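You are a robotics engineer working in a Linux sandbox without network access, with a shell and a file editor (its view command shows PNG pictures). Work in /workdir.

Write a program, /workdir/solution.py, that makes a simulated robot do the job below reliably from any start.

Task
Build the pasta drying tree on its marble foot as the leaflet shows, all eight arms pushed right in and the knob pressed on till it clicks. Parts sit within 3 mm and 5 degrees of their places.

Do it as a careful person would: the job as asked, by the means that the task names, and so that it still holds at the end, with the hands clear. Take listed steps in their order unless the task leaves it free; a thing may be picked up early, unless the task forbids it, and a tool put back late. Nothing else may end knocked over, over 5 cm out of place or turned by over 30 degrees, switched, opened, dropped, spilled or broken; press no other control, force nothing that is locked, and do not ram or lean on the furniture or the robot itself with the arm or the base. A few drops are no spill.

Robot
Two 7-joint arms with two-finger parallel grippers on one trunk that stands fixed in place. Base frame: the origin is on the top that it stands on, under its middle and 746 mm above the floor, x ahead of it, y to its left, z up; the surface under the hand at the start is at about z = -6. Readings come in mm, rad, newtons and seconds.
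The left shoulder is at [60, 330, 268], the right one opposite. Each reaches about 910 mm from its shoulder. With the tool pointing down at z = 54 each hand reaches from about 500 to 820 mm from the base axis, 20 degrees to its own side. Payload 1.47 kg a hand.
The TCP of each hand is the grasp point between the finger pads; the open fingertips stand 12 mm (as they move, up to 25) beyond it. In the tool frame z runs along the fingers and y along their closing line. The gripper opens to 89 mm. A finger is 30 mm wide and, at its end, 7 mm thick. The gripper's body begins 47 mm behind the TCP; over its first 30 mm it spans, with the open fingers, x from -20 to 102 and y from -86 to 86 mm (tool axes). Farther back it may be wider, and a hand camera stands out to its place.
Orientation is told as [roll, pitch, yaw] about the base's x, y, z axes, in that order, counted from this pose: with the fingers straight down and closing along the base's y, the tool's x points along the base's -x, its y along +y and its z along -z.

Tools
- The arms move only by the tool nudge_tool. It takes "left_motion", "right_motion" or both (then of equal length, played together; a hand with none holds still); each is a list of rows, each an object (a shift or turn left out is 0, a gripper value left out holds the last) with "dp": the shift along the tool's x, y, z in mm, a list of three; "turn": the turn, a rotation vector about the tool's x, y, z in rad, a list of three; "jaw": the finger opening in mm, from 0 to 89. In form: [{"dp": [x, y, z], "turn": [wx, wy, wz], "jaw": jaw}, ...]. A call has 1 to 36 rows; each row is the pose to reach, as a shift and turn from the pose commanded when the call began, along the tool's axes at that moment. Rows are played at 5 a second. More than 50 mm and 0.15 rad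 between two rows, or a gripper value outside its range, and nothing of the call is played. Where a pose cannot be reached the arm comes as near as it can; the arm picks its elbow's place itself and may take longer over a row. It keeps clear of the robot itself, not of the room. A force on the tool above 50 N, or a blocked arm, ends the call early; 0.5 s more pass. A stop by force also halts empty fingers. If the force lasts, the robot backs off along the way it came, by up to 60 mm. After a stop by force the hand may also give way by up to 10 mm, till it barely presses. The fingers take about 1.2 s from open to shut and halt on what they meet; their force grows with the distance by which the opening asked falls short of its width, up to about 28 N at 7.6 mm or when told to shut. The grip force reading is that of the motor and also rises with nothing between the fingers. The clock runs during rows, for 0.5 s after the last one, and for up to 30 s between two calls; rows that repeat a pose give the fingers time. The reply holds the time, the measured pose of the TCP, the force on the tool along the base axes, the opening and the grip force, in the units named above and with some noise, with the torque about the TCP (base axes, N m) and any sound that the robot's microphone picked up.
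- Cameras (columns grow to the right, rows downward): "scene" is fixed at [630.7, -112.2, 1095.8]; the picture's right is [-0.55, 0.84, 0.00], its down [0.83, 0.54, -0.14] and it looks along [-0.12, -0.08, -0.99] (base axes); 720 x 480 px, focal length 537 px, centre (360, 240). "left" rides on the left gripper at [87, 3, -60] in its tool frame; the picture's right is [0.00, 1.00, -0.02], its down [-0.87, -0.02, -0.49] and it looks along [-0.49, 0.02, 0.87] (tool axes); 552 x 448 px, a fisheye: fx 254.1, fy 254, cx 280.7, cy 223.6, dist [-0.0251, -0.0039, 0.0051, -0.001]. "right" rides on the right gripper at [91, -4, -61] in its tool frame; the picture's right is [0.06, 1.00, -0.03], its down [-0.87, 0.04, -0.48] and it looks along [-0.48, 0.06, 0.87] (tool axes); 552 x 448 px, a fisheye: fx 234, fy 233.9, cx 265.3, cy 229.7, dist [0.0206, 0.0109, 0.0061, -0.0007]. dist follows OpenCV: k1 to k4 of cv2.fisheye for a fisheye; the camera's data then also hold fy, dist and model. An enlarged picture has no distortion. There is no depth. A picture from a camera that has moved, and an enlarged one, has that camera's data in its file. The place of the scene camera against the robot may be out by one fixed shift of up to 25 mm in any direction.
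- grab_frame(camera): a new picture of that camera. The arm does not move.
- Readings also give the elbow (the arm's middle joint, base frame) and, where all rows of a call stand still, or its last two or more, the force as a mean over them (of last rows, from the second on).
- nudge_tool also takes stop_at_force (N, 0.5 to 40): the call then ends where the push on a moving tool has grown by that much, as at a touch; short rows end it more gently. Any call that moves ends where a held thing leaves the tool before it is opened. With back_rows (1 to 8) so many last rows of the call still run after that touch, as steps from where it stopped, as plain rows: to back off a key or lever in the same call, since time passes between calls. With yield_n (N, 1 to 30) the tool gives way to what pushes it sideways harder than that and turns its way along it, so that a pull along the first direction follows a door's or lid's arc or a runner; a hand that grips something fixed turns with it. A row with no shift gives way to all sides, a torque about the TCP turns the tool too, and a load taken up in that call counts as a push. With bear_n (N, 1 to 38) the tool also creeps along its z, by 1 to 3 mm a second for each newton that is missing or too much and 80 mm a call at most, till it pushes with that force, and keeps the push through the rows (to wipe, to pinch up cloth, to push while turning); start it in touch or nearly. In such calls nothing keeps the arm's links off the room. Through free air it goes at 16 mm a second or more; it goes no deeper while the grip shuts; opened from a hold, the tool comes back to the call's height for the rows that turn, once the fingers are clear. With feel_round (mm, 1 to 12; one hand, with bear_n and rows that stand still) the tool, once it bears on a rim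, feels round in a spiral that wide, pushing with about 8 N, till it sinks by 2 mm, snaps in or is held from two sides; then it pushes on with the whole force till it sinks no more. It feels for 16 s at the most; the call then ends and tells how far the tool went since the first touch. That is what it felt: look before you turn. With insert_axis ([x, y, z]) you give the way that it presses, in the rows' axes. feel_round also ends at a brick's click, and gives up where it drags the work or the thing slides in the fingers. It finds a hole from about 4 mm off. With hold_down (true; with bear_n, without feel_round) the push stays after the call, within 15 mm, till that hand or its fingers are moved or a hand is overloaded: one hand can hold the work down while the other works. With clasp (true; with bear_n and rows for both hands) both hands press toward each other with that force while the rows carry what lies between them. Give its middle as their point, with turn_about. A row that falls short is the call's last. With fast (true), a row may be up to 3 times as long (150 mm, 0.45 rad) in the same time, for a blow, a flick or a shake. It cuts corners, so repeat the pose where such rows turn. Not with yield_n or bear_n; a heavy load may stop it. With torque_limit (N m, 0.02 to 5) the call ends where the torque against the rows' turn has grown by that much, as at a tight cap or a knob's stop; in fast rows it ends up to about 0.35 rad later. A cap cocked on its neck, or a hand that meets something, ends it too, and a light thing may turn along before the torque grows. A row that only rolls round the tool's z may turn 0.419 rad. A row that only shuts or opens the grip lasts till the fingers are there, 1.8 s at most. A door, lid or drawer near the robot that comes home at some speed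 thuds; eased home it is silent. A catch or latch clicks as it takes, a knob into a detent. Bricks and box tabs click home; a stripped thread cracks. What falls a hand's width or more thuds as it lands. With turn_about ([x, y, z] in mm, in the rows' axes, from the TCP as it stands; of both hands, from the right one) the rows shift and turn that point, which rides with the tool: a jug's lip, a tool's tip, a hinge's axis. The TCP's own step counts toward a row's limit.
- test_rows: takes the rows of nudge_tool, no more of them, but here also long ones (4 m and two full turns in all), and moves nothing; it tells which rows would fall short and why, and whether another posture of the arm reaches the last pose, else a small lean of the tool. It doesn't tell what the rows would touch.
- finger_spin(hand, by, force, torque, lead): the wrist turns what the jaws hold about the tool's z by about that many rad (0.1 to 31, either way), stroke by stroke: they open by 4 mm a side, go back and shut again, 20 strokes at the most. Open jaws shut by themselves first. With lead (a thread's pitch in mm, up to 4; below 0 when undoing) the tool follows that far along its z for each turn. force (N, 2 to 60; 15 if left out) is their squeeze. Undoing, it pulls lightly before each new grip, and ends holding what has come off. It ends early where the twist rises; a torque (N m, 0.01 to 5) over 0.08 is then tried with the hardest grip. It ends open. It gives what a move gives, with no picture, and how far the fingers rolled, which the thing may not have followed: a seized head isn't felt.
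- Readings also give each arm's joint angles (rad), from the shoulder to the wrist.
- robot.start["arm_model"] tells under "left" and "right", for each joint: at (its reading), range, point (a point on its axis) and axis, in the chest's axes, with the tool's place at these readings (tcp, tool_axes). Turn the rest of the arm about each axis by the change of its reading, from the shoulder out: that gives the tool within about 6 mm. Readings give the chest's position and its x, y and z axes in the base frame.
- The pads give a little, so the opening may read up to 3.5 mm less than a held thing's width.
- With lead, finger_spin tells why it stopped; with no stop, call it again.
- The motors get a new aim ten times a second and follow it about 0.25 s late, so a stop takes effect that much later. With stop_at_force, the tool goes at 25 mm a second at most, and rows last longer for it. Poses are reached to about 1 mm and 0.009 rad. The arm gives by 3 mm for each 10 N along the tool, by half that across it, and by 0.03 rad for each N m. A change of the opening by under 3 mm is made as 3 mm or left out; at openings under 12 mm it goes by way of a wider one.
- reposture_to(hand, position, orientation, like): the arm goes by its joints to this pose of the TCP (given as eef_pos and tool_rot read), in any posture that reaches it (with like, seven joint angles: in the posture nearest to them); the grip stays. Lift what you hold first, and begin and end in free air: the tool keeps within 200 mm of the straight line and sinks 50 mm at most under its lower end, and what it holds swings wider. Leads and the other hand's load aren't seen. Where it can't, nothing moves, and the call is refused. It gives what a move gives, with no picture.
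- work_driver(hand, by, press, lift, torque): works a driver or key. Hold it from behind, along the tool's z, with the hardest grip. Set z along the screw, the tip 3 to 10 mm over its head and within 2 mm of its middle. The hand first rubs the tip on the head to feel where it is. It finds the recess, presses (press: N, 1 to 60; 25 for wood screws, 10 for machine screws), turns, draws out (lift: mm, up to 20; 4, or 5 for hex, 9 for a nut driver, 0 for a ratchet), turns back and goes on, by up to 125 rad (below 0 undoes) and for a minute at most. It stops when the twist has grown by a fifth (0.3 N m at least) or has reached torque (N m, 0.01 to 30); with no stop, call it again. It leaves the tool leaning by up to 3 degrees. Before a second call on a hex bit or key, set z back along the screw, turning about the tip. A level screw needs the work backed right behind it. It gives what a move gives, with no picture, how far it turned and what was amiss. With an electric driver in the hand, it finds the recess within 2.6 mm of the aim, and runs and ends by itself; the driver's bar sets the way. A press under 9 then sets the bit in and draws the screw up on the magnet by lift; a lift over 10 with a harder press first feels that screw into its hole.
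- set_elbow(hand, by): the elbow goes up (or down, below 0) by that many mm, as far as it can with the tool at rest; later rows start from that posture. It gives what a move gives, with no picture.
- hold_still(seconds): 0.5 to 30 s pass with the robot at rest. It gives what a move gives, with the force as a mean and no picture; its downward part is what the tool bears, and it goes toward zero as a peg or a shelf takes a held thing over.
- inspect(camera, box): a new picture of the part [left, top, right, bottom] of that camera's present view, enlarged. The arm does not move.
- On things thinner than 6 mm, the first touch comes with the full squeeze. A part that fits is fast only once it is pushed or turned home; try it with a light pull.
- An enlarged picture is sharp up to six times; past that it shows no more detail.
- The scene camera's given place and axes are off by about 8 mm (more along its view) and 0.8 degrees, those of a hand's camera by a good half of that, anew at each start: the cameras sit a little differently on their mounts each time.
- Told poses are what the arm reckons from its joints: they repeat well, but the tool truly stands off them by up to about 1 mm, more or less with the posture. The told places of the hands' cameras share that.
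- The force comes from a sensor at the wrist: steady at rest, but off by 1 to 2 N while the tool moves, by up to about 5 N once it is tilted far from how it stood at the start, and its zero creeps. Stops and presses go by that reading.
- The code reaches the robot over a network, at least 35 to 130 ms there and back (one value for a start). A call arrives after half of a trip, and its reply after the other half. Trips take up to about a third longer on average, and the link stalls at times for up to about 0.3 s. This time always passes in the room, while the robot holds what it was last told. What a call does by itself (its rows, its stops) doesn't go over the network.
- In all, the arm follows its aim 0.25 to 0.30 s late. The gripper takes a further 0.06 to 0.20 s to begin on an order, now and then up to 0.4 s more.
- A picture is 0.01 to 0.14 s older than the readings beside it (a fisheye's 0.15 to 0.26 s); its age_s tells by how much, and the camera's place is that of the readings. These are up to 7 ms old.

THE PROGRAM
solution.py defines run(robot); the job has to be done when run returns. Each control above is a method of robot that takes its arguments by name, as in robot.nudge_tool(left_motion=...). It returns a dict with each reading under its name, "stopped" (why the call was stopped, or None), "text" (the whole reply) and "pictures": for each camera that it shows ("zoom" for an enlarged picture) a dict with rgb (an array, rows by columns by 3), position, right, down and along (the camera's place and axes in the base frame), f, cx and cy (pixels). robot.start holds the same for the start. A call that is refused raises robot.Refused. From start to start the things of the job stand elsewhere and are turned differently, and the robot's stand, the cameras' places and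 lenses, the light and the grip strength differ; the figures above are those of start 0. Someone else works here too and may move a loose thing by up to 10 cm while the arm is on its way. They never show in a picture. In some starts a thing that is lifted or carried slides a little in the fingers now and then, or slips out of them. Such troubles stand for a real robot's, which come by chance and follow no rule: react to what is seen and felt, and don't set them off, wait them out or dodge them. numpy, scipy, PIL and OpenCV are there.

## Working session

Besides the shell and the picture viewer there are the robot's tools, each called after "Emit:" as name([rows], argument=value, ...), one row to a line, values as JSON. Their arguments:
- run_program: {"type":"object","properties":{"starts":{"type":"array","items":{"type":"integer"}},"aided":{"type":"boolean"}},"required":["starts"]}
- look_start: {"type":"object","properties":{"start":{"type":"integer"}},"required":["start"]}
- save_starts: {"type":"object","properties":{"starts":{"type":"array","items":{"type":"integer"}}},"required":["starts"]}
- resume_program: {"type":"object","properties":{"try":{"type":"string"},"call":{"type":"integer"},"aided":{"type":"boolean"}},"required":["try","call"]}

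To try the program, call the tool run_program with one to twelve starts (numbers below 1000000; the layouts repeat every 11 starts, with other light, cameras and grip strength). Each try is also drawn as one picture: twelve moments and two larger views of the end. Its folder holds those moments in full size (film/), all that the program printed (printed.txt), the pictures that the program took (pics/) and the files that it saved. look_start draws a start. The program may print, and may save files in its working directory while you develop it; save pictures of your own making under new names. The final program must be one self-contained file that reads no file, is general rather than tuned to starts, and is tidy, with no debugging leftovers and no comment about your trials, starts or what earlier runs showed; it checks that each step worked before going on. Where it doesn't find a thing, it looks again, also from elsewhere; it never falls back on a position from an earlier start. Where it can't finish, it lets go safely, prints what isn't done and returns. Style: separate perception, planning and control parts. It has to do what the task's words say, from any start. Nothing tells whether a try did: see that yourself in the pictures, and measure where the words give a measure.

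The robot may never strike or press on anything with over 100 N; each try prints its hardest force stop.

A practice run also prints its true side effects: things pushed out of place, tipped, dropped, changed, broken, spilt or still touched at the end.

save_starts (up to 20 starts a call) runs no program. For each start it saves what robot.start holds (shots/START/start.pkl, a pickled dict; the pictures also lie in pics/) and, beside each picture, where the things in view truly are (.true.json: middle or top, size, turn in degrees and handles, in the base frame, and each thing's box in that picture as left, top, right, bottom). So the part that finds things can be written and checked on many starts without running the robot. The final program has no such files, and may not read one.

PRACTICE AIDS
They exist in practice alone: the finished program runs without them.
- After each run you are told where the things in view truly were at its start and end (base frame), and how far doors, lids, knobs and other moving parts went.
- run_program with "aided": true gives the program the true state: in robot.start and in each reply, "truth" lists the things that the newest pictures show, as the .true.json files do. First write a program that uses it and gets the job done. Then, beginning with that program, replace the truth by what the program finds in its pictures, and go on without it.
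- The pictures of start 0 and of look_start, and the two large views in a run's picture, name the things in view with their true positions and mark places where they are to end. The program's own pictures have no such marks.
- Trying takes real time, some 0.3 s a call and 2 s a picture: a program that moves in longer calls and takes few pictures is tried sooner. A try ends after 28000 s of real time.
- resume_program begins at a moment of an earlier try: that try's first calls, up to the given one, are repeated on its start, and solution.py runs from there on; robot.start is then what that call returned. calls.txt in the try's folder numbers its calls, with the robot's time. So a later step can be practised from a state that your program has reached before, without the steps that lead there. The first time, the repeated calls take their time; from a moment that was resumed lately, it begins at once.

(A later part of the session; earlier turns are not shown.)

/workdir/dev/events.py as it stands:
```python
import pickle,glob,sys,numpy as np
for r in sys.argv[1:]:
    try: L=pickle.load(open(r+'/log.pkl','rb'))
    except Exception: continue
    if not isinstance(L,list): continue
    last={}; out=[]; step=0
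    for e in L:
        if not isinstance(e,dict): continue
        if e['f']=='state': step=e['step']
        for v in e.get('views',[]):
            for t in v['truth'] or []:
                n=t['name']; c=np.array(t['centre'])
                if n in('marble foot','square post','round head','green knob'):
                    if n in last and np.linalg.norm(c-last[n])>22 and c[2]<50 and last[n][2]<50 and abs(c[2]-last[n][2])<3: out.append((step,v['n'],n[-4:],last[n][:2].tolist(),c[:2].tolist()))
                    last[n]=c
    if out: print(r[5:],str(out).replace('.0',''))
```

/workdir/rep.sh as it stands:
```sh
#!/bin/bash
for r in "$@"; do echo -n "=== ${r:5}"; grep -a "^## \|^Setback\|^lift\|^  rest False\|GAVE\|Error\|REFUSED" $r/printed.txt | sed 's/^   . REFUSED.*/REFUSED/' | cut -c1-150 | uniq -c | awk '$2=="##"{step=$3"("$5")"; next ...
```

Emit:
run_program(starts=[33,34,35,36,37,38,39,40,41,42,43], aided=true)

```text
start 33: the program ran to its end; ended at 683 s after 511 calls; force stops 0; side effects: none; picture: runs/036_start33/film.png
truly, at the start (base frame, mm): marble foot middle [251.0, -212.0, 6.0], turned 47.0 degrees; square post middle [446.0, -97.0, 6.0], turned -110.0 degrees; round head middle [377.0, -333.0, 31.0], turned 96.0 degrees; dowel arm middle [644.0, -260.0, 11.0], turned -110.0 degrees; dowel arm middle [606.0, -247.0, 11.0], turned -110.0 degrees; dowel arm middle [568.0, -233.0, 11.0], turned -110.0 degrees; dowel arm middle [541.0, -230.0, 11.0], turned -110.0 degrees; dowel arm middle [304.0, -15.0, 11.0], turned -125.0 degrees; dowel arm middle [271.0, 8.0, 11.0], turned -125.0 degrees; dowel arm middle [238.0, 31.0, 11.0], turned -125.0 degrees; dowel arm middle [205.0, 55.0, 11.0], turned -125.0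 degrees; green knob middle [125.0, -48.0, 8.0], turned -172.0 degrees; leaflet middle [333.0, -643.0, 129.0], turned 135.0 degrees; dowel rest middle [587.0, -240.0, 2.0], turned 160.0 degrees; dowel rest middle [255.0, 20.0, 2.0], turned 145.0 degrees
truly, at the end (base frame, mm): marble foot middle [352.0, -174.0, 6.0], turned 47.0 degrees; square post middle [352.0, -174.0, 86.0], turned -134.0 degrees; round head middle [425.0, -497.0, 27.0], turned -87.0 degrees; dowel arm middle [644.0, -260.0, 11.0], turned -110.0 degrees; dowel arm middle [606.0, -247.0, 11.0], turned -110.0 degrees; dowel arm middle [568.0, -233.0, 11.0], turned -110.0 degrees; dowel arm middle [541.0, -230.0, 11.0], turned -110.0 degrees; dowel arm middle [304.0, -15.0, 11.0], turned -125.0 degrees; dowel arm middle [271.0, 8.0, 11.0], turned -125.0 degrees; dowel arm middle [238.0, 31.0, 11.0], turned -125.0 degrees; dowel arm middle [205.0, 55.0, 11.0], turned -125.0 degrees; green knob middle [125.0, -48.0, 8.0], turned -172.0 degrees; dowel rest middle [255.0, 20.0, 2.0], turned 145.0 degrees; leaflet middle [333.0, -643.0, 129.0], turned 135.0 degrees; dowel rest middle [587.0, -240.0, 2.0], turned 160.0 degrees
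.09 at [ 422.8 -495.6   -6.2] moved [-2.2 -3.1 -0.2] [-0.1  0.  -0.4] err [-2.2  1.5  3.6] yaw -3.4 tilt 0.1/145
  fit collect head n [507] mark 0.04 at [  49.9 -566.2   -6.1] moved [-2.6 -6.2 -0.1] [-0.1  0.1 -2.2] err [-375.1  -69.1    3.8] yaw -5.2 tilt 0.1/145
  fit collect head n [508] mark 0.04 at [863.7  80.4  -6. ] moved [  6.2 -17.1  -0. ] [0.  0.  6.9] err [438.7 577.4   3.8] yaw 3.9 tilt 0.0/145
Setback: no head is to be seen.
GAVE UP
                                                                                                                                                                                                                                                                                                                                                                                                                                                                                                                                                                                                                                                                                                                                                                                                                                                                                                                                                                                                                                                                                                                                                                                                                                                                                                                                                                                                                                                                                                                                                                                                                                                                                                                                                                                                                                                                                                                                                                                                                              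                                                  
## end call 508 t 681.0 real 886 cpu 55 filled 0

start 34: the program ran to its end; ended at 1627 s after 890 calls; force stops 0; side effects: none; picture: runs/036_start34/film.png
truly, at the start (base frame, mm): marble foot middle [394.0, -92.0, 4.0], turned -12.0 degrees; square post middle [498.0, 45.0, 4.0], turned 29.0 degrees; round head middle [555.0, -356.0, 28.0], turned 164.0 degrees; dowel arm middle [758.0, -275.0, 5.0], turned -145.0 degrees; dowel arm middle [736.0, -242.0, 8.0], turned -145.0 degrees; dowel arm middle [713.0, -209.0, 8.0], turned -145.0 degrees; dowel arm middle [690.0, -176.0, 5.0], turned -145.0 degrees; dowel arm middle [237.0, 22.0, 8.0], turned -127.0 degrees; dowel arm middle [198.0, 47.0, 8.0], turned -120.0 degrees; dowel arm middle [163.0, 67.0, 8.0], turned -120.0 degrees; dowel arm middle [127.0, 87.0, 8.0], turned -120.0 degrees; green knob middle [289.0, -32.0, 5.0], turned 138.0 degrees; leaflet middle [449.0, -616.0, 123.0], turned 140.0 degrees; dowel rest middle [180.0, 57.0, 0.0], turned 150.0 degrees; dowel rest middle [720.0, -227.0, 0.0], turned 102.0 degrees
truly, at the end (base frame, mm): marble foot middle [391.0, -94.0, 4.0], turned -51.0 degrees; square post middle [391.0, -94.0, 83.0], turned -143.0 degrees; round head middle [391.0, -94.0, 188.0], turned -141.0 degrees; dowel arm middle [484.0, -104.0, 193.0], turned -6.0 degrees; dowel arm middle [400.0, -1.0, 192.0], turned 84.0 degrees; dowel arm middle [298.0, -84.0, 192.0], turned 174.0 degrees; dowel arm middle [381.0, -187.0, 193.0], turned -97.0 degrees; dowel arm middle [464.0, -35.0, 191.0], turned 39.0 degrees; dowel arm middle [318.0, -153.0, 191.0], turned 39.0 degrees; dowel arm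 middle [450.0, -167.0, 193.0], turned 129.0 degrees; dowel arm middle [332.0, -22.0, 192.0], turned -50.0 degrees; green knob middle [391.0, -94.0, 228.0], turned 60.0 degrees; leaflet middle [449.0, -616.0, 123.0], turned 140.0 degrees
 is now the measured one']
    twist [ 1.1 -7. ]
   . 884 square_head nud r 1621.9 [391.  -94.4 228.4] F [0.6 0.5 0.8] M [-0.07, 0.1, 0.02] o 28.3  
   . 885 let_go nud r 1623.7 [391.  -94.4 228.4] F [0.6 0.5 0.7] M [-0.08, 0.1, 0.02] o 49.7  
   . 886 let_go nud r 1625.3 [391.2 -94.8 293.6] F [-0.1  0.2  0.9] M [-0.03, 0.02, 0.01] o 49.7  
   . 887 park rep r 1627.0 [ 429.6 -357.   370.3] F [0.4 0.1 0.6] M [-0.01, 0.08, 0.02] o 49.7 dq 0.01 
                                                                                                                                                                                                                                                                                                                                                                                                                                                                                                                                                                                                                                                                                                                                                                                                                                                                                                                                                                                                                                                                                                                                                                                                                                                                                                                                                                                                                                                                                                                                                                                                                                                                                                                                                                                   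                                                                                                                                                                                                                                                                                             
## end call 887 t 1627.0 real 2598 cpu 247 filled 8

start 35: the program ran to its end; ended at 1279 s after 757 calls; force stops 0; side effects: none; picture: runs/036_start35/film.png
truly, at the start (base frame, mm): marble foot middle [366.0, -98.0, 6.0], turned 26.0 degrees; square post middle [376.0, 114.0, 6.0], turned 41.0 degrees; round head middle [484.0, -317.0, 30.0], turned 143.0 degrees; dowel arm middle [678.0, -294.0, 10.0], turned -135.0 degrees; dowel arm middle [664.0, -272.0, 10.0], turned -135.0 degrees; dowel arm middle [623.0, -239.0, 10.0], turned -135.0 degrees; dowel arm middle [595.0, -211.0, 10.0], turned -135.0 degrees; dowel arm middle [224.0, 126.0, 10.0], turned -139.0 degrees; dowel arm middle [198.0, 156.0, 10.0], turned -139.0 degrees; dowel arm middle [172.0, 186.0, 10.0], turned -139.0 degrees; dowel arm middle [138.0, 232.0, 6.0], turned -145.0 degrees; green knob middle [182.0, -158.0, 8.0], turned 26.0 degrees; dowel rest middle [636.0, -253.0, 2.0], turned 135.0 degrees; leaflet middle [335.0, -579.0, 124.0], turned 128.0 degrees; dowel rest middle [185.0, 171.0, 2.0], turned 131.0 degrees
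truly, at the end (base frame, mm): marble foot middle [363.0, -99.0, 6.0], turned -60.0 degrees; square post middle [363.0, -99.0, 84.0], turned 119.0 degrees; round head middle [363.0, -99.0, 185.0], turned 120.0 degrees; dowel arm middle [451.0, -122.0, 191.0], turned -15.0 degrees; dowel arm middle [386.0, -12.0, 191.0], turned 75.0 degrees; dowel arm middle [317.0, -21.0, 189.0], turned -60.0 degrees; dowel arm middle [285.0, -145.0, 188.0], turned -150.0 degrees; dowel arm middle [441.0, -53.0, 189.0], turned -149.0 degrees; dowel arm middle [408.0, -178.0, 189.0], turned 120.0 degrees; dowel arm middle [276.0, -76.0, 191.0], turned -15.0 degrees; dowel arm middle [342.0, -187.0, 188.0], turned 77.0 degrees; green knob middle [363.0, -99.0, 224.0], turned 169.0 degrees; leaflet middle [335.0, -579.0, 124.0], turned 128.0 degrees; dowel rest middle [636.0, -253.0, 2.0], turned 135.0 degrees
  -0.2  0.8] M [0.05, 0.16, 0.0] o 49.6  
   . 751 let_go nud l 1273.8 [362.5 -99.7 289.5] F [ 0.8 -0.   0.8] M [0.02, 0.15, -0.01] o 49.6  
   . 752 park rep l 1276.0 [467.2 134.9 339.6] F [ 0.9 -0.2  0.6] M [0.04, 0.15, -0.01] o 49.6 dq 0.03 
   . 753 park rep l 1277.5 [429.7 355.9 369.9] F [1.  0.  0.7] M [0.02, 0.16, 0.0] o 49.6 dq 0.00 
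   . 754 park rep r 1278.4 [ 430.1 -356.2  369.6] F [-0.2  0.2 -0.7] M [0.0, -0.03, 0.0] o 0.0 dq 0.04 
                                                                                                                                                                                                                                                                                                                                                                                                                                                                                                                                                                                                                                                                                                                                                                                                                                                                                                                                                                                                                                                                                                                                                                                                                                                                                                                                                                                                                                                                                                                                                                                                                                                                                                                                                                                                                                                                                                                                                                                                                                                                                
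## end call 754 t 1278.4 real 2120 cpu 85 filled 8

start 36: the program ran to its end; ended at 1388 s after 825 calls; force stops 0; side effects: none; picture: runs/036_start36/film.png
truly, at the start (base frame, mm): marble foot middle [165.0, 62.0, 4.0], turned 83.0 degrees; square post middle [379.0, 41.0, 4.0], turned -169.0 degrees; round head middle [48.0, -147.0, 31.0], turned 154.0 degrees; dowel arm middle [274.0, -226.0, 9.0], turned -165.0 degrees; dowel arm middle [258.0, -185.0, 9.0], turned -165.0 degrees; dowel arm middle [247.0, -143.0, 9.0], turned -165.0 degrees; dowel arm middle [235.0, -101.0, 9.0], turned -165.0 degrees; dowel arm middle [295.0, 334.0, 9.0], turned -148.0 degrees; dowel arm middle [273.0, 372.0, 9.0], turned -148.0 degrees; dowel arm middle [250.0, 409.0, 9.0], turned -148.0 degrees; dowel arm middle [227.0, 446.0, 9.0], turned -148.0 degrees; green knob middle [-41.0, 201.0, 6.0], turned 27.0 degrees; dowel rest middle [252.0, -164.0, 0.0], turned 105.0 degrees; dowel rest middle [261.0, 390.0, 0.0], turned 122.0 degrees
truly, at the end (base frame, mm): marble foot middle [247.0, 71.0, 4.0], turned -98.0 degrees; square post middle [247.0, 71.0, 90.0], turned -9.0 degrees; round head middle [247.0, 71.0, 203.0], turned -98.0 degrees; dowel arm middle [262.0, 171.0, 206.0], turned -99.0 degrees; dowel arm middle [347.0, 56.0, 208.0], turned 171.0 degrees; dowel arm middle [147.0, 85.0, 207.0], turned -8.0 degrees; dowel arm middle [233.0, -29.0, 207.0], turned -99.0 degrees; dowel arm middle [167.0, 10.0, 207.0], turned 37.0 degrees; dowel arm middle [308.0, -10.0, 209.0], turned 127.0 degrees; dowel arm middle [187.0, 152.0, 208.0], turned -53.0 degrees; dowel arm middle [328.0, 131.0, 209.0], turned -143.0 degrees;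 green knob middle [247.0, 71.0, 246.0], turned 30.0 degrees; dowel rest middle [261.0, 390.0, 0.0], turned 122.0 degrees
5.3] F [1.9 0.5 1.1] M [-0.09, 0.26, 0.0] o 30.8  
   . 813 let_go nud l 1382.0 [247.4  71.2 245.3] F [1.8 0.5 1. ] M [-0.08, 0.27, 0.0] o 50.2  
   . 814 let_go nud l 1383.6 [247.2  71.  310.5] F [1.7 0.7 1.2] M [-0.08, 0.27, -0.01] o 50.2  
   . 815 park rep l 1385.2 [373.4 184.2 341.5] F [1.8 0.4 0.9] M [-0.07, 0.27, -0.01] o 50.2 dq 0.00 
   . 816 park rep l 1387.4 [429.9 355.2 370.1] F [1.8 0.5 0.9] M [-0.07, 0.27, -0.01] o 50.2 dq 0.01 
                                                                                                                                                                                                                                                                                                                                                                                                                                                                                                                                                                                                                                                                                                                                                                                                                                                                                                                                                                                                                                                                                                                                                                                                                                                                                                                                                                                                                                                                                                                                                                                                                                                                                                                                                                                                                                                                                                       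                                                                                                                                                                         
## end call 816 t 1387.4 real 2193 cpu 109 filled 8

start 37: the program ran to its end; ended at 1249 s after 734 calls; force stops 0; side effects: none; picture: runs/036_start37/film.png
truly, at the start (base frame, mm): marble foot middle [171.0, 89.0, 9.0], turned -89.0 degrees; square post middle [335.0, 194.0, 9.0], turned 178.0 degrees; round head middle [32.0, -130.0, 36.0], turned 96.0 degrees; dowel arm middle [236.0, -218.0, 14.0], turned -169.0 degrees; dowel arm middle [228.0, -174.0, 14.0], turned -169.0 degrees; dowel arm middle [219.0, -130.0, 14.0], turned -169.0 degrees; dowel arm middle [211.0, -87.0, 14.0], turned -169.0 degrees; dowel arm middle [223.0, 359.0, 14.0], turned -167.0 degrees; dowel arm middle [213.0, 403.0, 14.0], turned -167.0 degrees; dowel arm middle [203.0, 446.0, 14.0], turned -167.0 degrees; dowel arm middle [188.0, 511.0, 9.0], turned -173.0 degrees; green knob middle [-4.0, 190.0, 11.0], turned 62.0 degrees; dowel rest middle [208.0, 424.0, 5.0], turned 103.0 degrees; dowel rest middle [224.0, -152.0, 5.0], turned 101.0 degrees
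truly, at the end (base frame, mm): marble foot middle [262.0, 78.0, 9.0], turned 6.0 degrees; square post middle [262.0, 78.0, 97.0], turned -175.0 degrees; round head middle [262.0, 78.0, 212.0], turned -174.0 degrees; dowel arm middle [253.0, 181.0, 215.0], turned -85.0 degrees; dowel arm middle [365.0, 88.0, 215.0], turned -175.0 degrees; dowel arm middle [272.0, -24.0, 217.0], turned 95.0 degrees; dowel arm middle [160.0, 69.0, 215.0], turned -175.0 degrees; dowel arm middle [198.0, -1.0, 216.0], turned 51.0 degrees; dowel arm middle [342.0, 13.0, 217.0], turned 140.0 degrees; dowel arm middle [328.0, 158.0, 216.0], turned -130.0 degrees; dowel arm middle [183.0, 144.0, 217.0], turned -40.0 degrees; green knob middle [262.0, 78.0, 256.0], turned 131.0 degrees; dowel rest middle [208.0, 423.0, 5.0], turned 103.0 degrees
F [ 1.3  0.1 -0.8] M [-0.04, 0.22, 0.0] o 31.6  
   . 728 let_go nud l 1243.6 [262.8  77.9 254.5] F [ 1.3  0.1 -0.9] M [-0.02, 0.18, 0.0] o 49.6  
   . 729 let_go nud l 1245.2 [262.6  78.  319.4] F [ 1.3  0.3 -0.7] M [0.0, 0.23, 0.0] o 49.6  
   . 730 park rep l 1247.4 [378.3 190.9 345.8] F [ 1.3  0.  -1.1] M [-0.02, 0.2, 0.01] o 49.6 dq 0.00 
   . 731 park rep l 1248.8 [429.5 356.7 369.8] F [ 1.4  0.2 -1.1] M [-0.02, 0.2, 0.0] o 49.6 dq 0.01 
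                                                                                                                                                                                                                                                                                                                                                                                                                                                                                                                                                                                                                                                                                                                                                                                                                                                                                                                                                                                                                                                                                                                                                                                                                                                                                                                                                                                                                                                                                                                                                                                                                                                                                                                                                                                                                                                                                                                                                                                                                                                                                
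## end call 731 t 1248.8 real 2039 cpu 68 filled 8

start 38: the program ran to its end; ended at 1197 s after 742 calls; force stops 0; side effects: none; picture: runs/036_start38/film.png
truly, at the start (base frame, mm): marble foot middle [325.0, -178.0, 7.0], turned -81.0 degrees; square post middle [487.0, 33.0, 7.0], turned 134.0 degrees; round head middle [458.0, -310.0, 31.0], turned 140.0 degrees; dowel arm middle [638.0, -278.0, 11.0], turned -143.0 degrees; dowel arm middle [615.0, -247.0, 11.0], turned -143.0 degrees; dowel arm middle [591.0, -215.0, 11.0], turned -143.0 degrees; dowel arm middle [567.0, -184.0, 11.0], turned -143.0 degrees; dowel arm middle [290.0, 134.0, 11.0], turned -177.0 degrees; dowel arm middle [288.0, 173.0, 11.0], turned -177.0 degrees; dowel arm middle [286.0, 213.0, 11.0], turned -177.0 degrees; dowel arm middle [284.0, 252.0, 11.0], turned -177.0 degrees; green knob middle [177.0, -3.0, 8.0], turned -78.0 degrees; dowel rest middle [287.0, 193.0, 3.0], turned 93.0 degrees; leaflet middle [309.0, -545.0, 119.0], turned 124.0 degrees; dowel rest middle [603.0, -231.0, 3.0], turned 127.0 degrees
truly, at the end (base frame, mm): marble foot middle [337.0, -150.0, 7.0], turned 18.0 degrees; square post middle [337.0, -150.0, 84.0], turned -74.0 degrees; round head middle [337.0, -150.0, 186.0], turned -72.0 degrees; dowel arm middle [295.0, -231.0, 192.0], turned -117.0 degrees; dowel arm middle [418.0, -193.0, 191.0], turned 152.0 degrees; dowel arm middle [364.0, -237.0, 191.0], turned 107.0 degrees; dowel arm middle [424.0, -123.0, 190.0], turned -163.0 degrees; dowel arm middle [250.0, -178.0, 190.0], turned 18.0 degrees; dowel arm middle [309.0, -63.0, 190.0], turned -72.0 degrees; dowel arm middle [256.0, -108.0, 192.0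], turned -27.0 degrees; dowel arm middle [379.0, -69.0, 191.0], turned -118.0 degrees; green knob middle [337.0, -150.0, 226.0], turned 159.0 degrees; leaflet middle [309.0, -545.0, 119.0], turned 124.0 degrees; dowel rest middle [603.0, -231.0, 3.0], turned 127.0 degrees; dowel rest middle [287.0, 193.0, 3.0], turned 93.0 degrees
0.3] M [0.1, -0.04, -0.01] o 27.8  
   . 736 let_go nud l 1190.8 [ 337.2 -150.1  225.9] F [-0.1 -0.8  0.1] M [0.14, -0.02, 0.0] o 50.0  
   . 737 let_go nud l 1192.4 [ 337.3 -150.2  291.8] F [-0.1 -0.6  0.2] M [0.11, -0.01, -0.01] o 50.0  
   . 738 park rep l 1194.5 [470.2 110.1 344.9] F [-0.1 -0.8  0.1] M [0.12, -0.03, 0.0] o 50.0 dq 0.20 
   . 739 park rep l 1196.8 [430.4 356.2 370.1] F [ 0.1 -0.5  0.4] M [0.08, -0.01, -0.02] o 50.0 dq 0.00 
                                                                                                                                                                                                                                                                                                                                                                                                                                                                                                                                                                                                                                                                                                                                                                                                                                                                                                                                                                                                                                                                                                                                                                                                                                                                                                                                                                                                                                                                                                                                                                                                                                                                                  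                                                                                                                                                                                                                                                                                                                                                                                              
## end call 739 t 1196.8 real 1969 cpu 65 filled 8

start 39: the program ran to its end; ended at 1265 s after 769 calls; force stops 0; side effects: none; picture: runs/036_start39/film.png
truly, at the start (base frame, mm): marble foot middle [417.0, -119.0, 5.0], turned 138.0 degrees; square post middle [525.0, 19.0, 5.0], turned 55.0 degrees; round head middle [462.0, -355.0, 31.0], turned 33.0 degrees; dowel arm middle [683.0, -231.0, 9.0], turned -118.0 degrees; dowel arm middle [646.0, -211.0, 9.0], turned -118.0 degrees; dowel arm middle [608.0, -191.0, 9.0], turned -118.0 degrees; dowel arm middle [571.0, -171.0, 9.0], turned -118.0 degrees; dowel arm middle [274.0, 6.0, 9.0], turned -167.0 degrees; dowel arm middle [265.0, 47.0, 9.0], turned -167.0 degrees; dowel arm middle [255.0, 88.0, 9.0], turned -167.0 degrees; dowel arm middle [245.0, 130.0, 9.0], turned -167.0 degrees; green knob middle [172.0, -132.0, 6.0], turned 43.0 degrees; leaflet middle [298.0, -510.0, 115.0], turned 138.0 degrees; dowel rest middle [260.0, 68.0, 0.0], turned 103.0 degrees; dowel rest middle [627.0, -201.0, 0.0], turned 152.0 degrees
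truly, at the end (base frame, mm): marble foot middle [393.0, -106.0, 5.0], turned -166.0 degrees; square post middle [392.0, -106.0, 89.0], turned -77.0 degrees; round head middle [392.0, -106.0, 199.0], turned 104.0 degrees; dowel arm middle [341.0, -189.0, 204.0], turned -122.0 degrees; dowel arm middle [444.0, -22.0, 203.0], turned 59.0 degrees; dowel arm middle [488.0, -83.0, 202.0], turned 13.0 degrees; dowel arm middle [369.0, -10.0, 204.0], turned -76.0 degrees; dowel arm middle [297.0, -129.0, 203.0], turned 13.0 degrees; dowel arm middle [415.0, -201.0, 203.0], turned 103.0 degrees; dowel arm middle [476.0, -157.0, 203.0], turned 149.0 degrees; dowel arm middle [309.0, -54.0, 203.0], turned -32.0 degrees; green knob middle [392.0, -106.0, 241.0], turned 132.0 degrees; leaflet middle [298.0, -510.0, 115.0], turned 138.0 degrees; dowel rest middle [627.0, -200.0, 0.0], turned 152.0 degrees
] F [0.3 0.2 0.3] M [-0.01, 0.06, 0.01] o 30.0  
   . 763 let_go nud l 1259.0 [ 392.5 -106.   240. ] F [0.2 0.1 0.2] M [-0.04, 0.03, 0.0] o 50.1  
   . 764 let_go nud l 1260.5 [ 392.5 -105.9  305.5] F [-0.   0.2  0.5] M [0.01, 0.0, 0.0] o 50.1  
   . 765 park rep l 1262.7 [481.2 138.  350.8] F [ 0.  -0.4  0.3] M [0.05, 0.03, 0.0] o 50.1 dq 0.19 
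   . 766 park rep l 1265.0 [430.9 356.5 370.2] F [0.3 0.3 0.1] M [-0.04, 0.06, 0.0] o 50.1 dq 0.01 
                                                                                                                                                                                                                                                                                                                                                                                                                                                                                                                                                                                                                                                                                                                                                                                                                                                                                                                                                                                                                                                                                                                                                                                                                                                                                                                                                                                                                                                                                                                                                                                                                                                                                                                                                                                                                                                                                                                                                                                                                                                                                
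## end call 766 t 1265.0 real 2100 cpu 65 filled 8

start 40: the program ran to its end; ended at 1249 s after 770 calls; force stops 0; side effects: none; picture: runs/036_start40/film.png
truly, at the start (base frame, mm): marble foot middle [431.0, -69.0, 9.0], turned 162.0 degrees; square post middle [520.0, 50.0, 9.0], turned 47.0 degrees; round head middle [416.0, -339.0, 34.0], turned -69.0 degrees; dowel arm middle [681.0, -183.0, 13.0], turned -128.0 degrees; dowel arm middle [649.0, -158.0, 13.0], turned -128.0 degrees; dowel arm middle [618.0, -134.0, 13.0], turned -128.0 degrees; dowel arm middle [587.0, -109.0, 13.0], turned -128.0 degrees; dowel arm middle [225.0, 162.0, 11.0], turned -96.0 degrees; dowel arm middle [186.0, 167.0, 13.0], turned -96.0 degrees; dowel arm middle [146.0, 171.0, 13.0], turned -96.0 degrees; dowel arm middle [107.0, 175.0, 10.0], turned -96.0 degrees; green knob middle [203.0, -2.0, 11.0], turned 63.0 degrees; leaflet middle [316.0, -494.0, 128.0], turned 138.0 degrees; dowel rest middle [165.0, 165.0, 5.0], turned 152.0 degrees; dowel rest middle [634.0, -146.0, 5.0], turned 142.0 degrees
truly, at the end (base frame, mm): marble foot middle [432.0, -75.0, 9.0], turned 79.0 degrees; square post middle [432.0, -75.0, 88.0], turned 168.0 degrees; round head middle [432.0, -75.0, 191.0], turned -101.0 degrees; dowel arm middle [484.0, -151.0, 196.0], turned -56.0 degrees; dowel arm middle [355.0, -126.0, 195.0], turned 34.0 degrees; dowel arm middle [415.0, -166.0, 195.0], turned -101.0 degrees; dowel arm middle [341.0, -58.0, 195.0], turned -11.0 degrees; dowel arm middle [523.0, -92.0, 195.0], turned -11.0 degrees; dowel arm middle [449.0, 16.0, 195.0], turned 80.0 degrees; dowel arm middle [509.0, -24.0, 196.0], turned 34.0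 degrees; dowel arm middle [381.0, 2.0, 196.0], turned 123.0 degrees; green knob middle [432.0, -75.0, 231.0], turned 114.0 degrees; leaflet middle [316.0, -494.0, 128.0], turned 138.0 degrees
  -0.2  0.2] M [0.03, 0.01, 0.0] o 50.4  
   . 764 let_go nud l 1245.3 [431.9 -75.2 296.1] F [-0.2  0.   0.2] M [-0.03, -0.04, 0.0] o 50.4  
   . 765 park rep l 1246.8 [489.8 160.  345.8] F [ 0.3 -0.2 -0.1] M [0.03, 0.04, 0.0] o 50.4 dq 0.17 
   . 766 park rep l 1248.3 [429.7 356.8 370.3] F [ 0.1 -0.7  0.4] M [0.11, 0.02, 0.0] o 50.4 dq 0.00 
   . 767 park rep r 1249.2 [ 430.2 -355.8  370.2] F [0.8 0.  1.2] M [-0.01, 0.12, 0.0] o 55.6 dq 0.02 
                                                                                                                                                                                                                                                                                                                                                                                                                                                                                                                                                                                                                                                                                                                                                                                                                                                                                                                                                                                                                                                                                                                                                                                                                                                                                                                                                                                                                                                                                                                                                                                                                                                                                                                                                                                                                               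                                                                                                                                                                                                                                                 
## end call 767 t 1249.2 real 2054 cpu 75 filled 8

start 41: the program ran to its end; ended at 1350 s after 784 calls; force stops 0; side effects: none; picture: runs/036_start41/film.png
truly, at the start (base frame, mm): marble foot middle [158.0, 18.0, 5.0], turned 85.0 degrees; square post middle [325.0, 115.0, 5.0], turned 158.0 degrees; round head middle [85.0, -130.0, 31.0], turned -32.0 degrees; dowel arm middle [208.0, -333.0, 9.0], turned 144.0 degrees; dowel arm middle [233.0, -299.0, 9.0], turned 144.0 degrees; dowel arm middle [258.0, -265.0, 9.0], turned 144.0 degrees; dowel arm middle [283.0, -232.0, 9.0], turned 144.0 degrees; dowel arm middle [363.0, 278.0, 9.0], turned -162.0 degrees; dowel arm middle [350.0, 318.0, 9.0], turned -162.0 degrees; dowel arm middle [337.0, 358.0, 9.0], turned -162.0 degrees; dowel arm middle [324.0, 398.0, 9.0], turned -162.0 degrees; green knob middle [195.0, 220.0, 6.0], turned -131.0 degrees; dowel rest middle [245.0, -282.0, 1.0], turned 54.0 degrees; dowel rest middle [344.0, 338.0, 1.0], turned 108.0 degrees
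truly, at the end (base frame, mm): marble foot middle [235.0, 25.0, 5.0], turned 16.0 degrees; square post middle [235.0, 25.0, 88.0], turned 105.0 degrees; round head middle [234.0, 25.0, 196.0], turned -164.0 degrees; dowel arm middle [150.0, 73.0, 202.0], turned -29.0 degrees; dowel arm middle [187.0, -59.0, 200.0], turned 60.0 degrees; dowel arm middle [261.0, -68.0, 200.0], turned 106.0 degrees; dowel arm middle [141.0, 0.0, 200.0], turned 15.0 degrees; dowel arm middle [209.0, 119.0, 201.0], turned 105.0 degrees; dowel arm middle [328.0, 51.0, 199.0], turned -165.0 degrees; dowel arm middle [319.0, -22.0, 200.0], turned 150.0 degrees; dowel arm middle [282.0, 110.0, 200.0], turned -120.0 degrees; green knob middle [234.0, 25.0, 238.0], turned 134.0 degrees; dowel rest middle [344.0, 338.0, 1.0], turned 108.0 degrees; dowel rest middle [245.0, -283.0, 1.0], turned 54.0 degrees
] F [-0.3 -0.9  0.6] M [0.13, 0.06, 0.01] o 29.2  
   . 778 let_go nud l 1344.0 [234.7  24.6 236.9] F [ 0.1 -0.9  0.4] M [0.15, 0.0, 0.0] o 49.6  
   . 779 let_go nud l 1345.6 [234.6  24.9 302. ] F [ 0.4 -0.6  0.3] M [0.11, 0.07, 0.0] o 49.6  
   . 780 park rep l 1347.1 [380.3 159.5 336.3] F [ 0.5 -1.   0.1] M [0.16, 0.05, 0.0] o 49.6 dq 0.01 
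   . 781 park rep l 1349.3 [430.  355.4 369.6] F [ 0.3 -0.7  0.3] M [0.1, 0.02, 0.01] o 49.6 dq 0.01 
                                                                                                                                                                                                                                                                                                                                                                                                                                                                                                                                                                                                                                                                                                                                                                                                                                                                                                                                                                                                                                                                                                                                                                                                                                                                                                                                                                                                                                                                                                                                                                                                                                                                                                                                                                                                                                                                                                                                                                                                                                                                                
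## end call 781 t 1349.3 real 2158 cpu 94 filled 8

start 42: the program ran to its end; ended at 1314 s after 811 calls; force stops 0; side effects: none; picture: runs/036_start42/film.png
truly, at the start (base frame, mm): marble foot middle [295.0, -41.0, 5.0], turned 132.0 degrees; square post middle [425.0, 112.0, 5.0], turned 41.0 degrees; round head middle [463.0, -261.0, 32.0], turned -115.0 degrees; dowel arm middle [701.0, -190.0, 10.0], turned -138.0 degrees; dowel arm middle [671.0, -158.0, 10.0], turned -138.0 degrees; dowel arm middle [642.0, -125.0, 10.0], turned -138.0 degrees; dowel arm middle [612.0, -92.0, 10.0], turned -138.0 degrees; dowel arm middle [235.0, 181.0, 10.0], turned -172.0 degrees; dowel arm middle [229.0, 224.0, 10.0], turned -172.0 degrees; dowel arm middle [222.0, 268.0, 10.0], turned -172.0 degrees; dowel arm middle [210.0, 336.0, 5.0], turned -163.0 degrees; green knob middle [112.0, 37.0, 7.0], turned 105.0 degrees; leaflet middle [342.0, -484.0, 125.0], turned 142.0 degrees; dowel rest middle [656.0, -141.0, 1.0], turned 132.0 degrees; dowel rest middle [225.0, 246.0, 1.0], turned 98.0 degrees
truly, at the end (base frame, mm): marble foot middle [283.0, -27.0, 5.0], turned 135.0 degrees; square post middle [283.0, -27.0, 92.0], turned -137.0 degrees; round head middle [283.0, -27.0, 206.0], turned -46.0 degrees; dowel arm middle [281.0, -129.0, 211.0], turned -91.0 degrees; dowel arm middle [385.0, -28.0, 211.0], turned -1.0 degrees; dowel arm middle [284.0, 75.0, 210.0], turned 89.0 degrees; dowel arm middle [212.0, 47.0, 211.0], turned 134.0 degrees; dowel arm middle [357.0, 44.0, 210.0], turned -137.0 degrees; dowel arm middle [354.0, -100.0, 212.0], turned 134.0 degrees; dowel arm middle [210.0, -98.0, 211.0], turned 44.0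 degrees; dowel arm middle [181.0, -25.0, 210.0], turned -1.0 degrees; green knob middle [283.0, -27.0, 250.0], turned 160.0 degrees; leaflet middle [342.0, -484.0, 125.0], turned 142.0 degrees; dowel rest middle [225.0, 248.0, 1.0], turned 99.0 degrees
 0.3] M [-0.02, -0.06, 0.0] o 30.8  
   . 805 let_go nud r 1309.3 [282.8 -26.4 249. ] F [-0.5  0.3  0.3] M [-0.05, -0.03, 0.0] o 50.0  
   . 806 let_go nud r 1310.9 [283.4 -26.9 314.4] F [-0.4 -0.1  0.6] M [0.05, -0.03, 0.0] o 50.0  
   . 807 park rep r 1312.2 [ 400.4 -173.6  342. ] F [-0.8 -0.2  0.1] M [0.03, -0.11, 0.01] o 50.0 dq 0.01 
   . 808 park rep r 1313.8 [ 430.1 -356.8  370.3] F [-0.2  0.4  0.3] M [-0.05, -0.01, 0.0] o 50.0 dq 0.01 
                                                                                                                                                                                                                                                                                                                                                                                                                                                                                                                                                                                                                                                                                                                                                                                                                                                                                                                                                                                                                                                                                                                                                                                                                                                                                                                                                                                                                                                                                                                                                                                                                                                                                                                                                                  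                                                                                                                                                                                                                                                                                                              
## end call 808 t 1313.8 real 2191 cpu 75 filled 8

start 43: the program ran to its end; ended at 2017 s after 943 calls; force stops 0; side effects: none; picture: runs/036_start43/film.png
truly, at the start (base frame, mm): marble foot middle [349.0, -126.0, 7.0], turned 162.0 degrees; square post middle [446.0, -14.0, 7.0], turned -92.0 degrees; round head middle [333.0, -391.0, 32.0], turned 139.0 degrees; dowel arm middle [601.0, -298.0, 11.0], turned -155.0 degrees; dowel arm middle [578.0, -265.0, 11.0], turned -155.0 degrees; dowel arm middle [561.0, -228.0, 11.0], turned -155.0 degrees; dowel arm middle [546.0, -183.0, 11.0], turned -163.0 degrees; dowel arm middle [229.0, 46.0, 11.0], turned -163.0 degrees; dowel arm middle [217.0, 85.0, 11.0], turned -163.0 degrees; dowel arm middle [214.0, 126.0, 11.0], turned -163.0 degrees; dowel arm middle [194.0, 162.0, 11.0], turned -163.0 degrees; green knob middle [114.0, -166.0, 8.0], turned -125.0 degrees; leaflet middle [327.0, -605.0, 127.0], turned 142.0 degrees; dowel rest middle [569.0, -246.0, 3.0], turned 115.0 degrees; dowel rest middle [211.0, 104.0, 3.0], turned 107.0 degrees
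truly, at the end (base frame, mm): marble foot middle [351.0, -129.0, 7.0], turned 82.0 degrees; square post middle [351.0, -129.0, 87.0], turned 172.0 degrees; round head middle [351.0, -128.0, 191.0], turned 82.0 degrees; dowel arm middle [276.0, -185.0, 196.0], turned -143.0 degrees; dowel arm middle [407.0, -203.0, 196.0], turned -53.0 degrees; dowel arm middle [426.0, -72.0, 196.0], turned -143.0 degrees; dowel arm middle [293.0, -55.0, 194.0], turned 129.0 degrees; dowel arm middle [258.0, -115.0, 196.0], turned -8.0 degrees; dowel arm middle [364.0, -36.0, 196.0], turned -98.0 degrees; dowel arm middle [338.0, -221.0, 196.0], turned 82.0 degrees; dowel arm middle [444.0, -141.0, 196.0], turned 172.0 degrees; green knob middle [351.0, -128.0, 232.0], turned -97.0 degrees; leaflet middle [327.0, -605.0, 127.0], turned 142.0 degrees; dowel rest middle [575.0, -242.0, 3.0], turned 114.0 degrees

    twist [ 0.9 -7.2]
   . 937 square_head nud r 2010.4 [ 350.3 -129.3  231.8] F [-0.3  0.1  0.6] M [-0.08, -0.07, 0.0] o 28.3  
   . 938 let_go nud r 2012.1 [ 350.3 -129.3  231.8] F [-0.4  0.2  0.5] M [-0.08, -0.05, -0.01] o 49.6  
   . 939 let_go nud r 2013.8 [ 350.5 -129.6  297.3] F [-0.5 -0.1  0.6] M [-0.04, -0.04, -0.02] o 49.6  
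   . 940 park rep r 2016.1 [ 429.4 -355.3  369.9] F [-0.3  0.5  1. ] M [-0.12, -0.05, -0.01] o 49.6 dq 0.01 
                                                                                                                                                                                                                                                                                                                                                                                                                                                                                                                                                                                                                                                                                                                                                                                                                                                                                                                                                                                                                                                                                                                                                                                                                                                                                                                                                                                                                                                                                                                                                                                                                                                                                                                                                                                                                                                                                                                                                                                                                                                                                
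## end call 940 t 2016.1 real 3574 cpu 821 filled 8
```

```bash
cd /workdir && ./rep.sh runs/036_*; python3 dev/end.py runs/036_*; python3 dev/events.py runs/036_* | cut -c1-200 | head -40
```

```text
=== 036_start33
 the_post(90) | the post slipped out of the fingers. | the left hand was held up (stopped in row 5 (left hand): the held thing left the tool; the commanded pose is now the measured one).
 the_head(154) | the right hand was held up (stopped in row 7 (right hand): the held thing left the tool; the commanded pose is now the measured one). | no head is to be seen. x7 | GAVE UP
=== 036_start34
 arm_1(163) | the fingers met something above the dowel. | lift [237.6 21.9 7.9] [([180, 57, 0], 150, 0)] [([180, 56, 20], 151, 7)] | rest False 0.24 0.28 | the rest came up with the dowel. | lift [236.7 21.4 8.7] [([180, 57, 0], 151, 0)] [([180, 57, 20], 150, 7)] | rest False 0.23 0.27 | the rest came up with the dowel. | lift [236.6 21.9 8.4] [([180, 58, 0], 150, 0)] [([182, 58, 0], 148, 0)]
 arm_8(677) | the fingers met something above the dowel.
=== 036_start35
=== 036_start36
 laying_the_knob_ready(129) | REFUSED x2 | the right hand was held up (None). | REFUSED x2 | the right hand was held up (None). | the fingers met something above the knob. | REFUSED x2 | the right hand was held up (None).
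=== 036_start37
=== 036_start38
=== 036_start39
=== 036_start40
 arm_6(415) | the fingers shut to 16.8 mm, which is not the dowel.
 arm_8(547) | the left arm was stopped (stopped (left hand): the held thing left the tool; the commanded pose is now the measured one).
=== 036_start41
=== 036_start42
 arm_8(604) | no hand can take the dowel.
=== 036_start43
 arm_1(134) | the fingers met something above the dowel. | lift [ 546.8 -185.1 12.4] [([570, -248, 3], 115, 0)] [([570, -248, 26], 115, 0)] | rest False 0.26 0.21 | the rest came up with the dowel.
 arm_2(223) | lift [ 547.5 -184.7 11.9] [([570, -247, 3], 115, 0)] [([571, -246, 22], 116, 4)] | rest False 0.25 0.21 | the rest came up with the dowel. | lift [ 547.4 -183.4 12.8] [([571, -245, 3], 115, 0)] [([571, -244, 21], 115, 5)] | rest False 0.30 0.22 | the rest came up with the dowel. | lift [ 549.3 -182.4 12.2] [([572, -245, 3], 115, 0)] [([573, -243, 21], 115, 4)] | rest False 0.29 0.22 | the rest came up with the dowel. | lift [ 551.1 -180.5 12.3] [([573, -243, 3], 114, 0)] [([573, -242, 22], 114, 4)] | rest False 0.28 0.22 | the rest came up with the dowel.
 arm_6(581) | lift [ 552.3 -179.7 12.2] [([574, -243, 3], 113, 0)] [([575, -243, 25], 114, 2)] | rest False 0.01 0.18 | the rest came up with the dowel. | lift [ 553.9 -178.7 12.7] [([576, -241, 3], 113, 0)] [([575, -242, 3], 114, 0)]
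036_start33 s 0.958 head [  73. -323.   21.] [-26.0, 79.0] tilt 145 yaw 1.0 post [(-1.0, 0)] knob []
     (r+229.6 t+1.5 z-22 a-22 e0) (r+215.6 t+38.2 z-22 a-22 e0) (r+207.2 t+76.3 z-22 a-22 e0) (r+198.0 t+99.2 z-22 a-22 e0) (r+403.9 t+104.9 z-22 a+8 e0) (r+434.9 t+137.8 z-22 a+8 e0) (r+467.1 t+171.1 z-22 a+8 e0) (r+501.1 t+204.6 z-22 a+8 e0)
036_start34 s 0.960 head [  0.   0. 184.] [151.0, 225.0] tilt 0 yaw 0.0 post [(-2.0, 180)] knob [(array([ 0. ,  0. , -0.4]), [214.0, 242.0], 0)]
     (r+0.3 t-0.2 z-1 a+0 e5) (r+0.2 t+0.8 z-2 a+0 e5) (r+0.3 t-0.2 z-2 a+0 e4) (r+0.3 t-0.2 z-1 a-1 e6) (r+0.6 t-0.1 z-3 a+0 e4) (r+0.6 t-0.1 z-3 a+0 e4) (r+0.6 t-0.1 z-1 a+0 e5) (r-0.2 t+0.5 z-2 a+1 e4)
036_start35 s 0.932 head [  0.   0. 179.] [149.0, 221.0] tilt 0 yaw 0.0 post [(-1.0, 180)] knob [(array([ 0. ,  0. , -0.2]), [210.0, 237.0], 0)]
     (r+0.4 t+0.6 z+0 a+0 e6) (r-0.6 t+0.3 z+0 a+0 e6) (r+0.0 t+0.8 z-2 a+0 e5) (r+0.0 t+0.8 z-3 a+0 e3) (r+0.0 t+0.8 z-2 a+1 e5) (r+0.4 t-0.5 z-2 a+0 e5) (r-0.6 t+0.3 z+0 a+0 e6) (r-0.1 t+2.5 z-3 a+2 e5)
036_start36 s 1.035 head [  0.   0. 199.] [163.0, 243.0] tilt 0 yaw 0.0 post [(-1.0, 180)] knob [(array([ 0. ,  0. , -0.6]), [231.0, 261.0], 0)]
     (r+0.5 t-0.9 z-4 a-1 e3) (r+0.5 t-0.9 z-2 a-1 e4) (r+0.4 t+0.1 z-3 a+0 e4) (r+0.4 t+0.1 z-3 a-1 e4) (r-0.0 t+0.6 z-3 a+0 e4) (r+0.8 t-0.0 z-1 a+0 e6) (r+0.2 t-0.8 z-2 a+0 e5) (r+0.2 t-0.8 z-1 a+0 e5)
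036_start37 s 1.050 head [  0.   0. 203.] [171.0, 253.0] tilt 0 yaw 0.0 post [(-1.0, 0)] knob [(array([ 0. ,  0. , -0.2]), [241.0, 271.0], 0)]
     (r+1.4 t-1.8 z-4 a-1 e3) (r+1.4 t-0.8 z-4 a-1 e3) (r+0.5 t-0.7 z-2 a-1 e5) (r+0.4 t-1.7 z-4 a-1 e3) (r-0.4 t-0.0 z-3 a+0 e5) (r+1.0 t-0.2 z-2 a-1 e5) (r+1.7 t-0.9 z-3 a-1 e4) (r+0.9 t-1.6 z-2 a-1 e5)
036_start38 s 0.936 head [  0.   0. 179.] [150.0, 223.0] tilt 0 yaw 0.0 post [(-2.0, 0)] knob [(array([0. , 0. , 0.6]), [212.0, 239.0], 0)]
     (r+0.3 t-0.6 z+0 a+0 e6) (r+0.8 t-1.5 z-1 a-1 e4) (r+0.2 t-1.2 z-1 a-1 e4) (r+0.2 t-1.2 z-2 a-1 e4) (r+0.5 t-0.3 z-2 a+0 e4) (r+0.5 t-0.3 z-2 a+0 e4) (r+0.3 t-0.6 z+0 a+0 e6) (r+0.3 t-0.6 z-1 a-1 e4)
036_start39 s 1.011 head [ -1.   0. 194.] [160.0, 238.0] tilt 0 yaw 0.0 post [(-1.0, 0)] knob [(array([ 0. ,  0. , -0.6]), [226.0, 256.0], 0)]
     (r-0.9 t-1.0 z-1 a-1 e5) (r+0.5 t-1.3 z-2 a+0 e4) (r+0.4 t-0.9 z-3 a-1 e3) (r+0.4 t-0.9 z-1 a+0 e5) (r-0.5 t-0.7 z-2 a-1 e4) (r-0.5 t-0.7 z-2 a-1 e4) (r-0.0 t-0.5 z-2 a+0 e5) (r-0.3 t-1.8 z-2 a-1 e4)
036_start40 s 0.949 head [  0.   0. 182.] [154.0, 228.0] tilt 0 yaw 0.0 post [(-1.0, 0)] knob [(array([0., 0., 0.]), [217.0, 244.0], 0)]
     (r-0.2 t+0.6 z-1 a+0 e5) (r+0.1 t-0.8 z-2 a+0 e4) (r+0.3 t+0.7 z-2 a+0 e4) (r+0.3 t+0.7 z-2 a+0 e4) (r+0.3 t+0.7 z-2 a+0 e4) (r+0.3 t+0.7 z-2 a+1 e4) (r+0.1 t-0.8 z-1 a+0 e5) (r+0.1 t-0.8 z-1 a-1 e6)
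036_start41 s 0.998 head [ -1.   0. 191.] [158.0, 235.0] tilt 0 yaw 0.0 post [(-1.0, 0)] knob [(array([ 0.,  0., -0.]), [224.0, 253.0], 0)]
     (r-0.3 t-1.3 z-0 a+0 e5) (r-0.8 t-0.4 z-2 a-1 e4) (r-0.2 t+0.3 z-2 a+0 e4) (r-0.7 t-1.6 z-2 a-1 e4) (r+0.3 t-1.9 z-1 a-1 e4) (r+0.5 t-0.9 z-3 a-1 e3) (r+0.1 t+0.1 z-2 a-1 e4) (r+0.6 t-0.8 z-2 a-1 e4)
036_start42 s 1.049 head [  0.   0. 201.] [166.0, 247.0] tilt 0 yaw -1.0 post [(-2.0, 180)] knob [(array([ 0. ,  0. , -0.2]), [235.0, 266.0], 0)]
     (r+0.0 t-2.0 z-2 a-1 e4) (r+0.0 t-1.0 z-2 a-1 e4) (r+0.0 t-1.0 z-3 a-1 e4) (r+0.6 t-2.1 z-2 a-1 e4) (r+0.6 t-2.1 z-3 a-2 e3) (r-0.2 t-1.4 z-1 a-1 e5) (r-0.2 t-1.4 z-2 a-1 e4) (r+0.0 t-2.0 z-3 a-1 e4)
036_start43 s 0.962 head [  0.   1. 184.] [154.0, 229.0] tilt 0 yaw 0.0 post [(0.0, 0)] knob [(array([0. , 0. , 0.5]), [218.0, 246.0], 0)]
     (r+0.7 t+0.4 z-1 a+0 e5) (r+0.1 t-0.4 z-1 a+0 e5) (r+0.1 t-0.4 z-1 a+0 e5) (r-0.2 t+2.4 z-3 a+2 e4) (r+0.4 t+0.1 z-1 a+0 e4) (r-0.6 t-0.1 z-1 a+0 e5) (r+0.4 t+0.1 z-1 a+0 e4) (r+0.4 t+0.1 z-1 a+0 e5)
036_start33 [(3, 127, 'post', [436, -93], [406, -80]), (4, 162, 'foot', [251, -212], [352, -174])]
036_start36 [(4, 110, 'foot', [165, 62], [245, 47])]
036_start37 [(4, 100, 'foot', [171, 89], [253, 65])]
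036_start38 [(4, 116, 'foot', [325, -178], [342, -151])]
036_start41 [(4, 110, 'foot', [158, 18], [240, 19])]
036_start42 [(9, 333, 'foot', [296, -46], [295, -19])]
```

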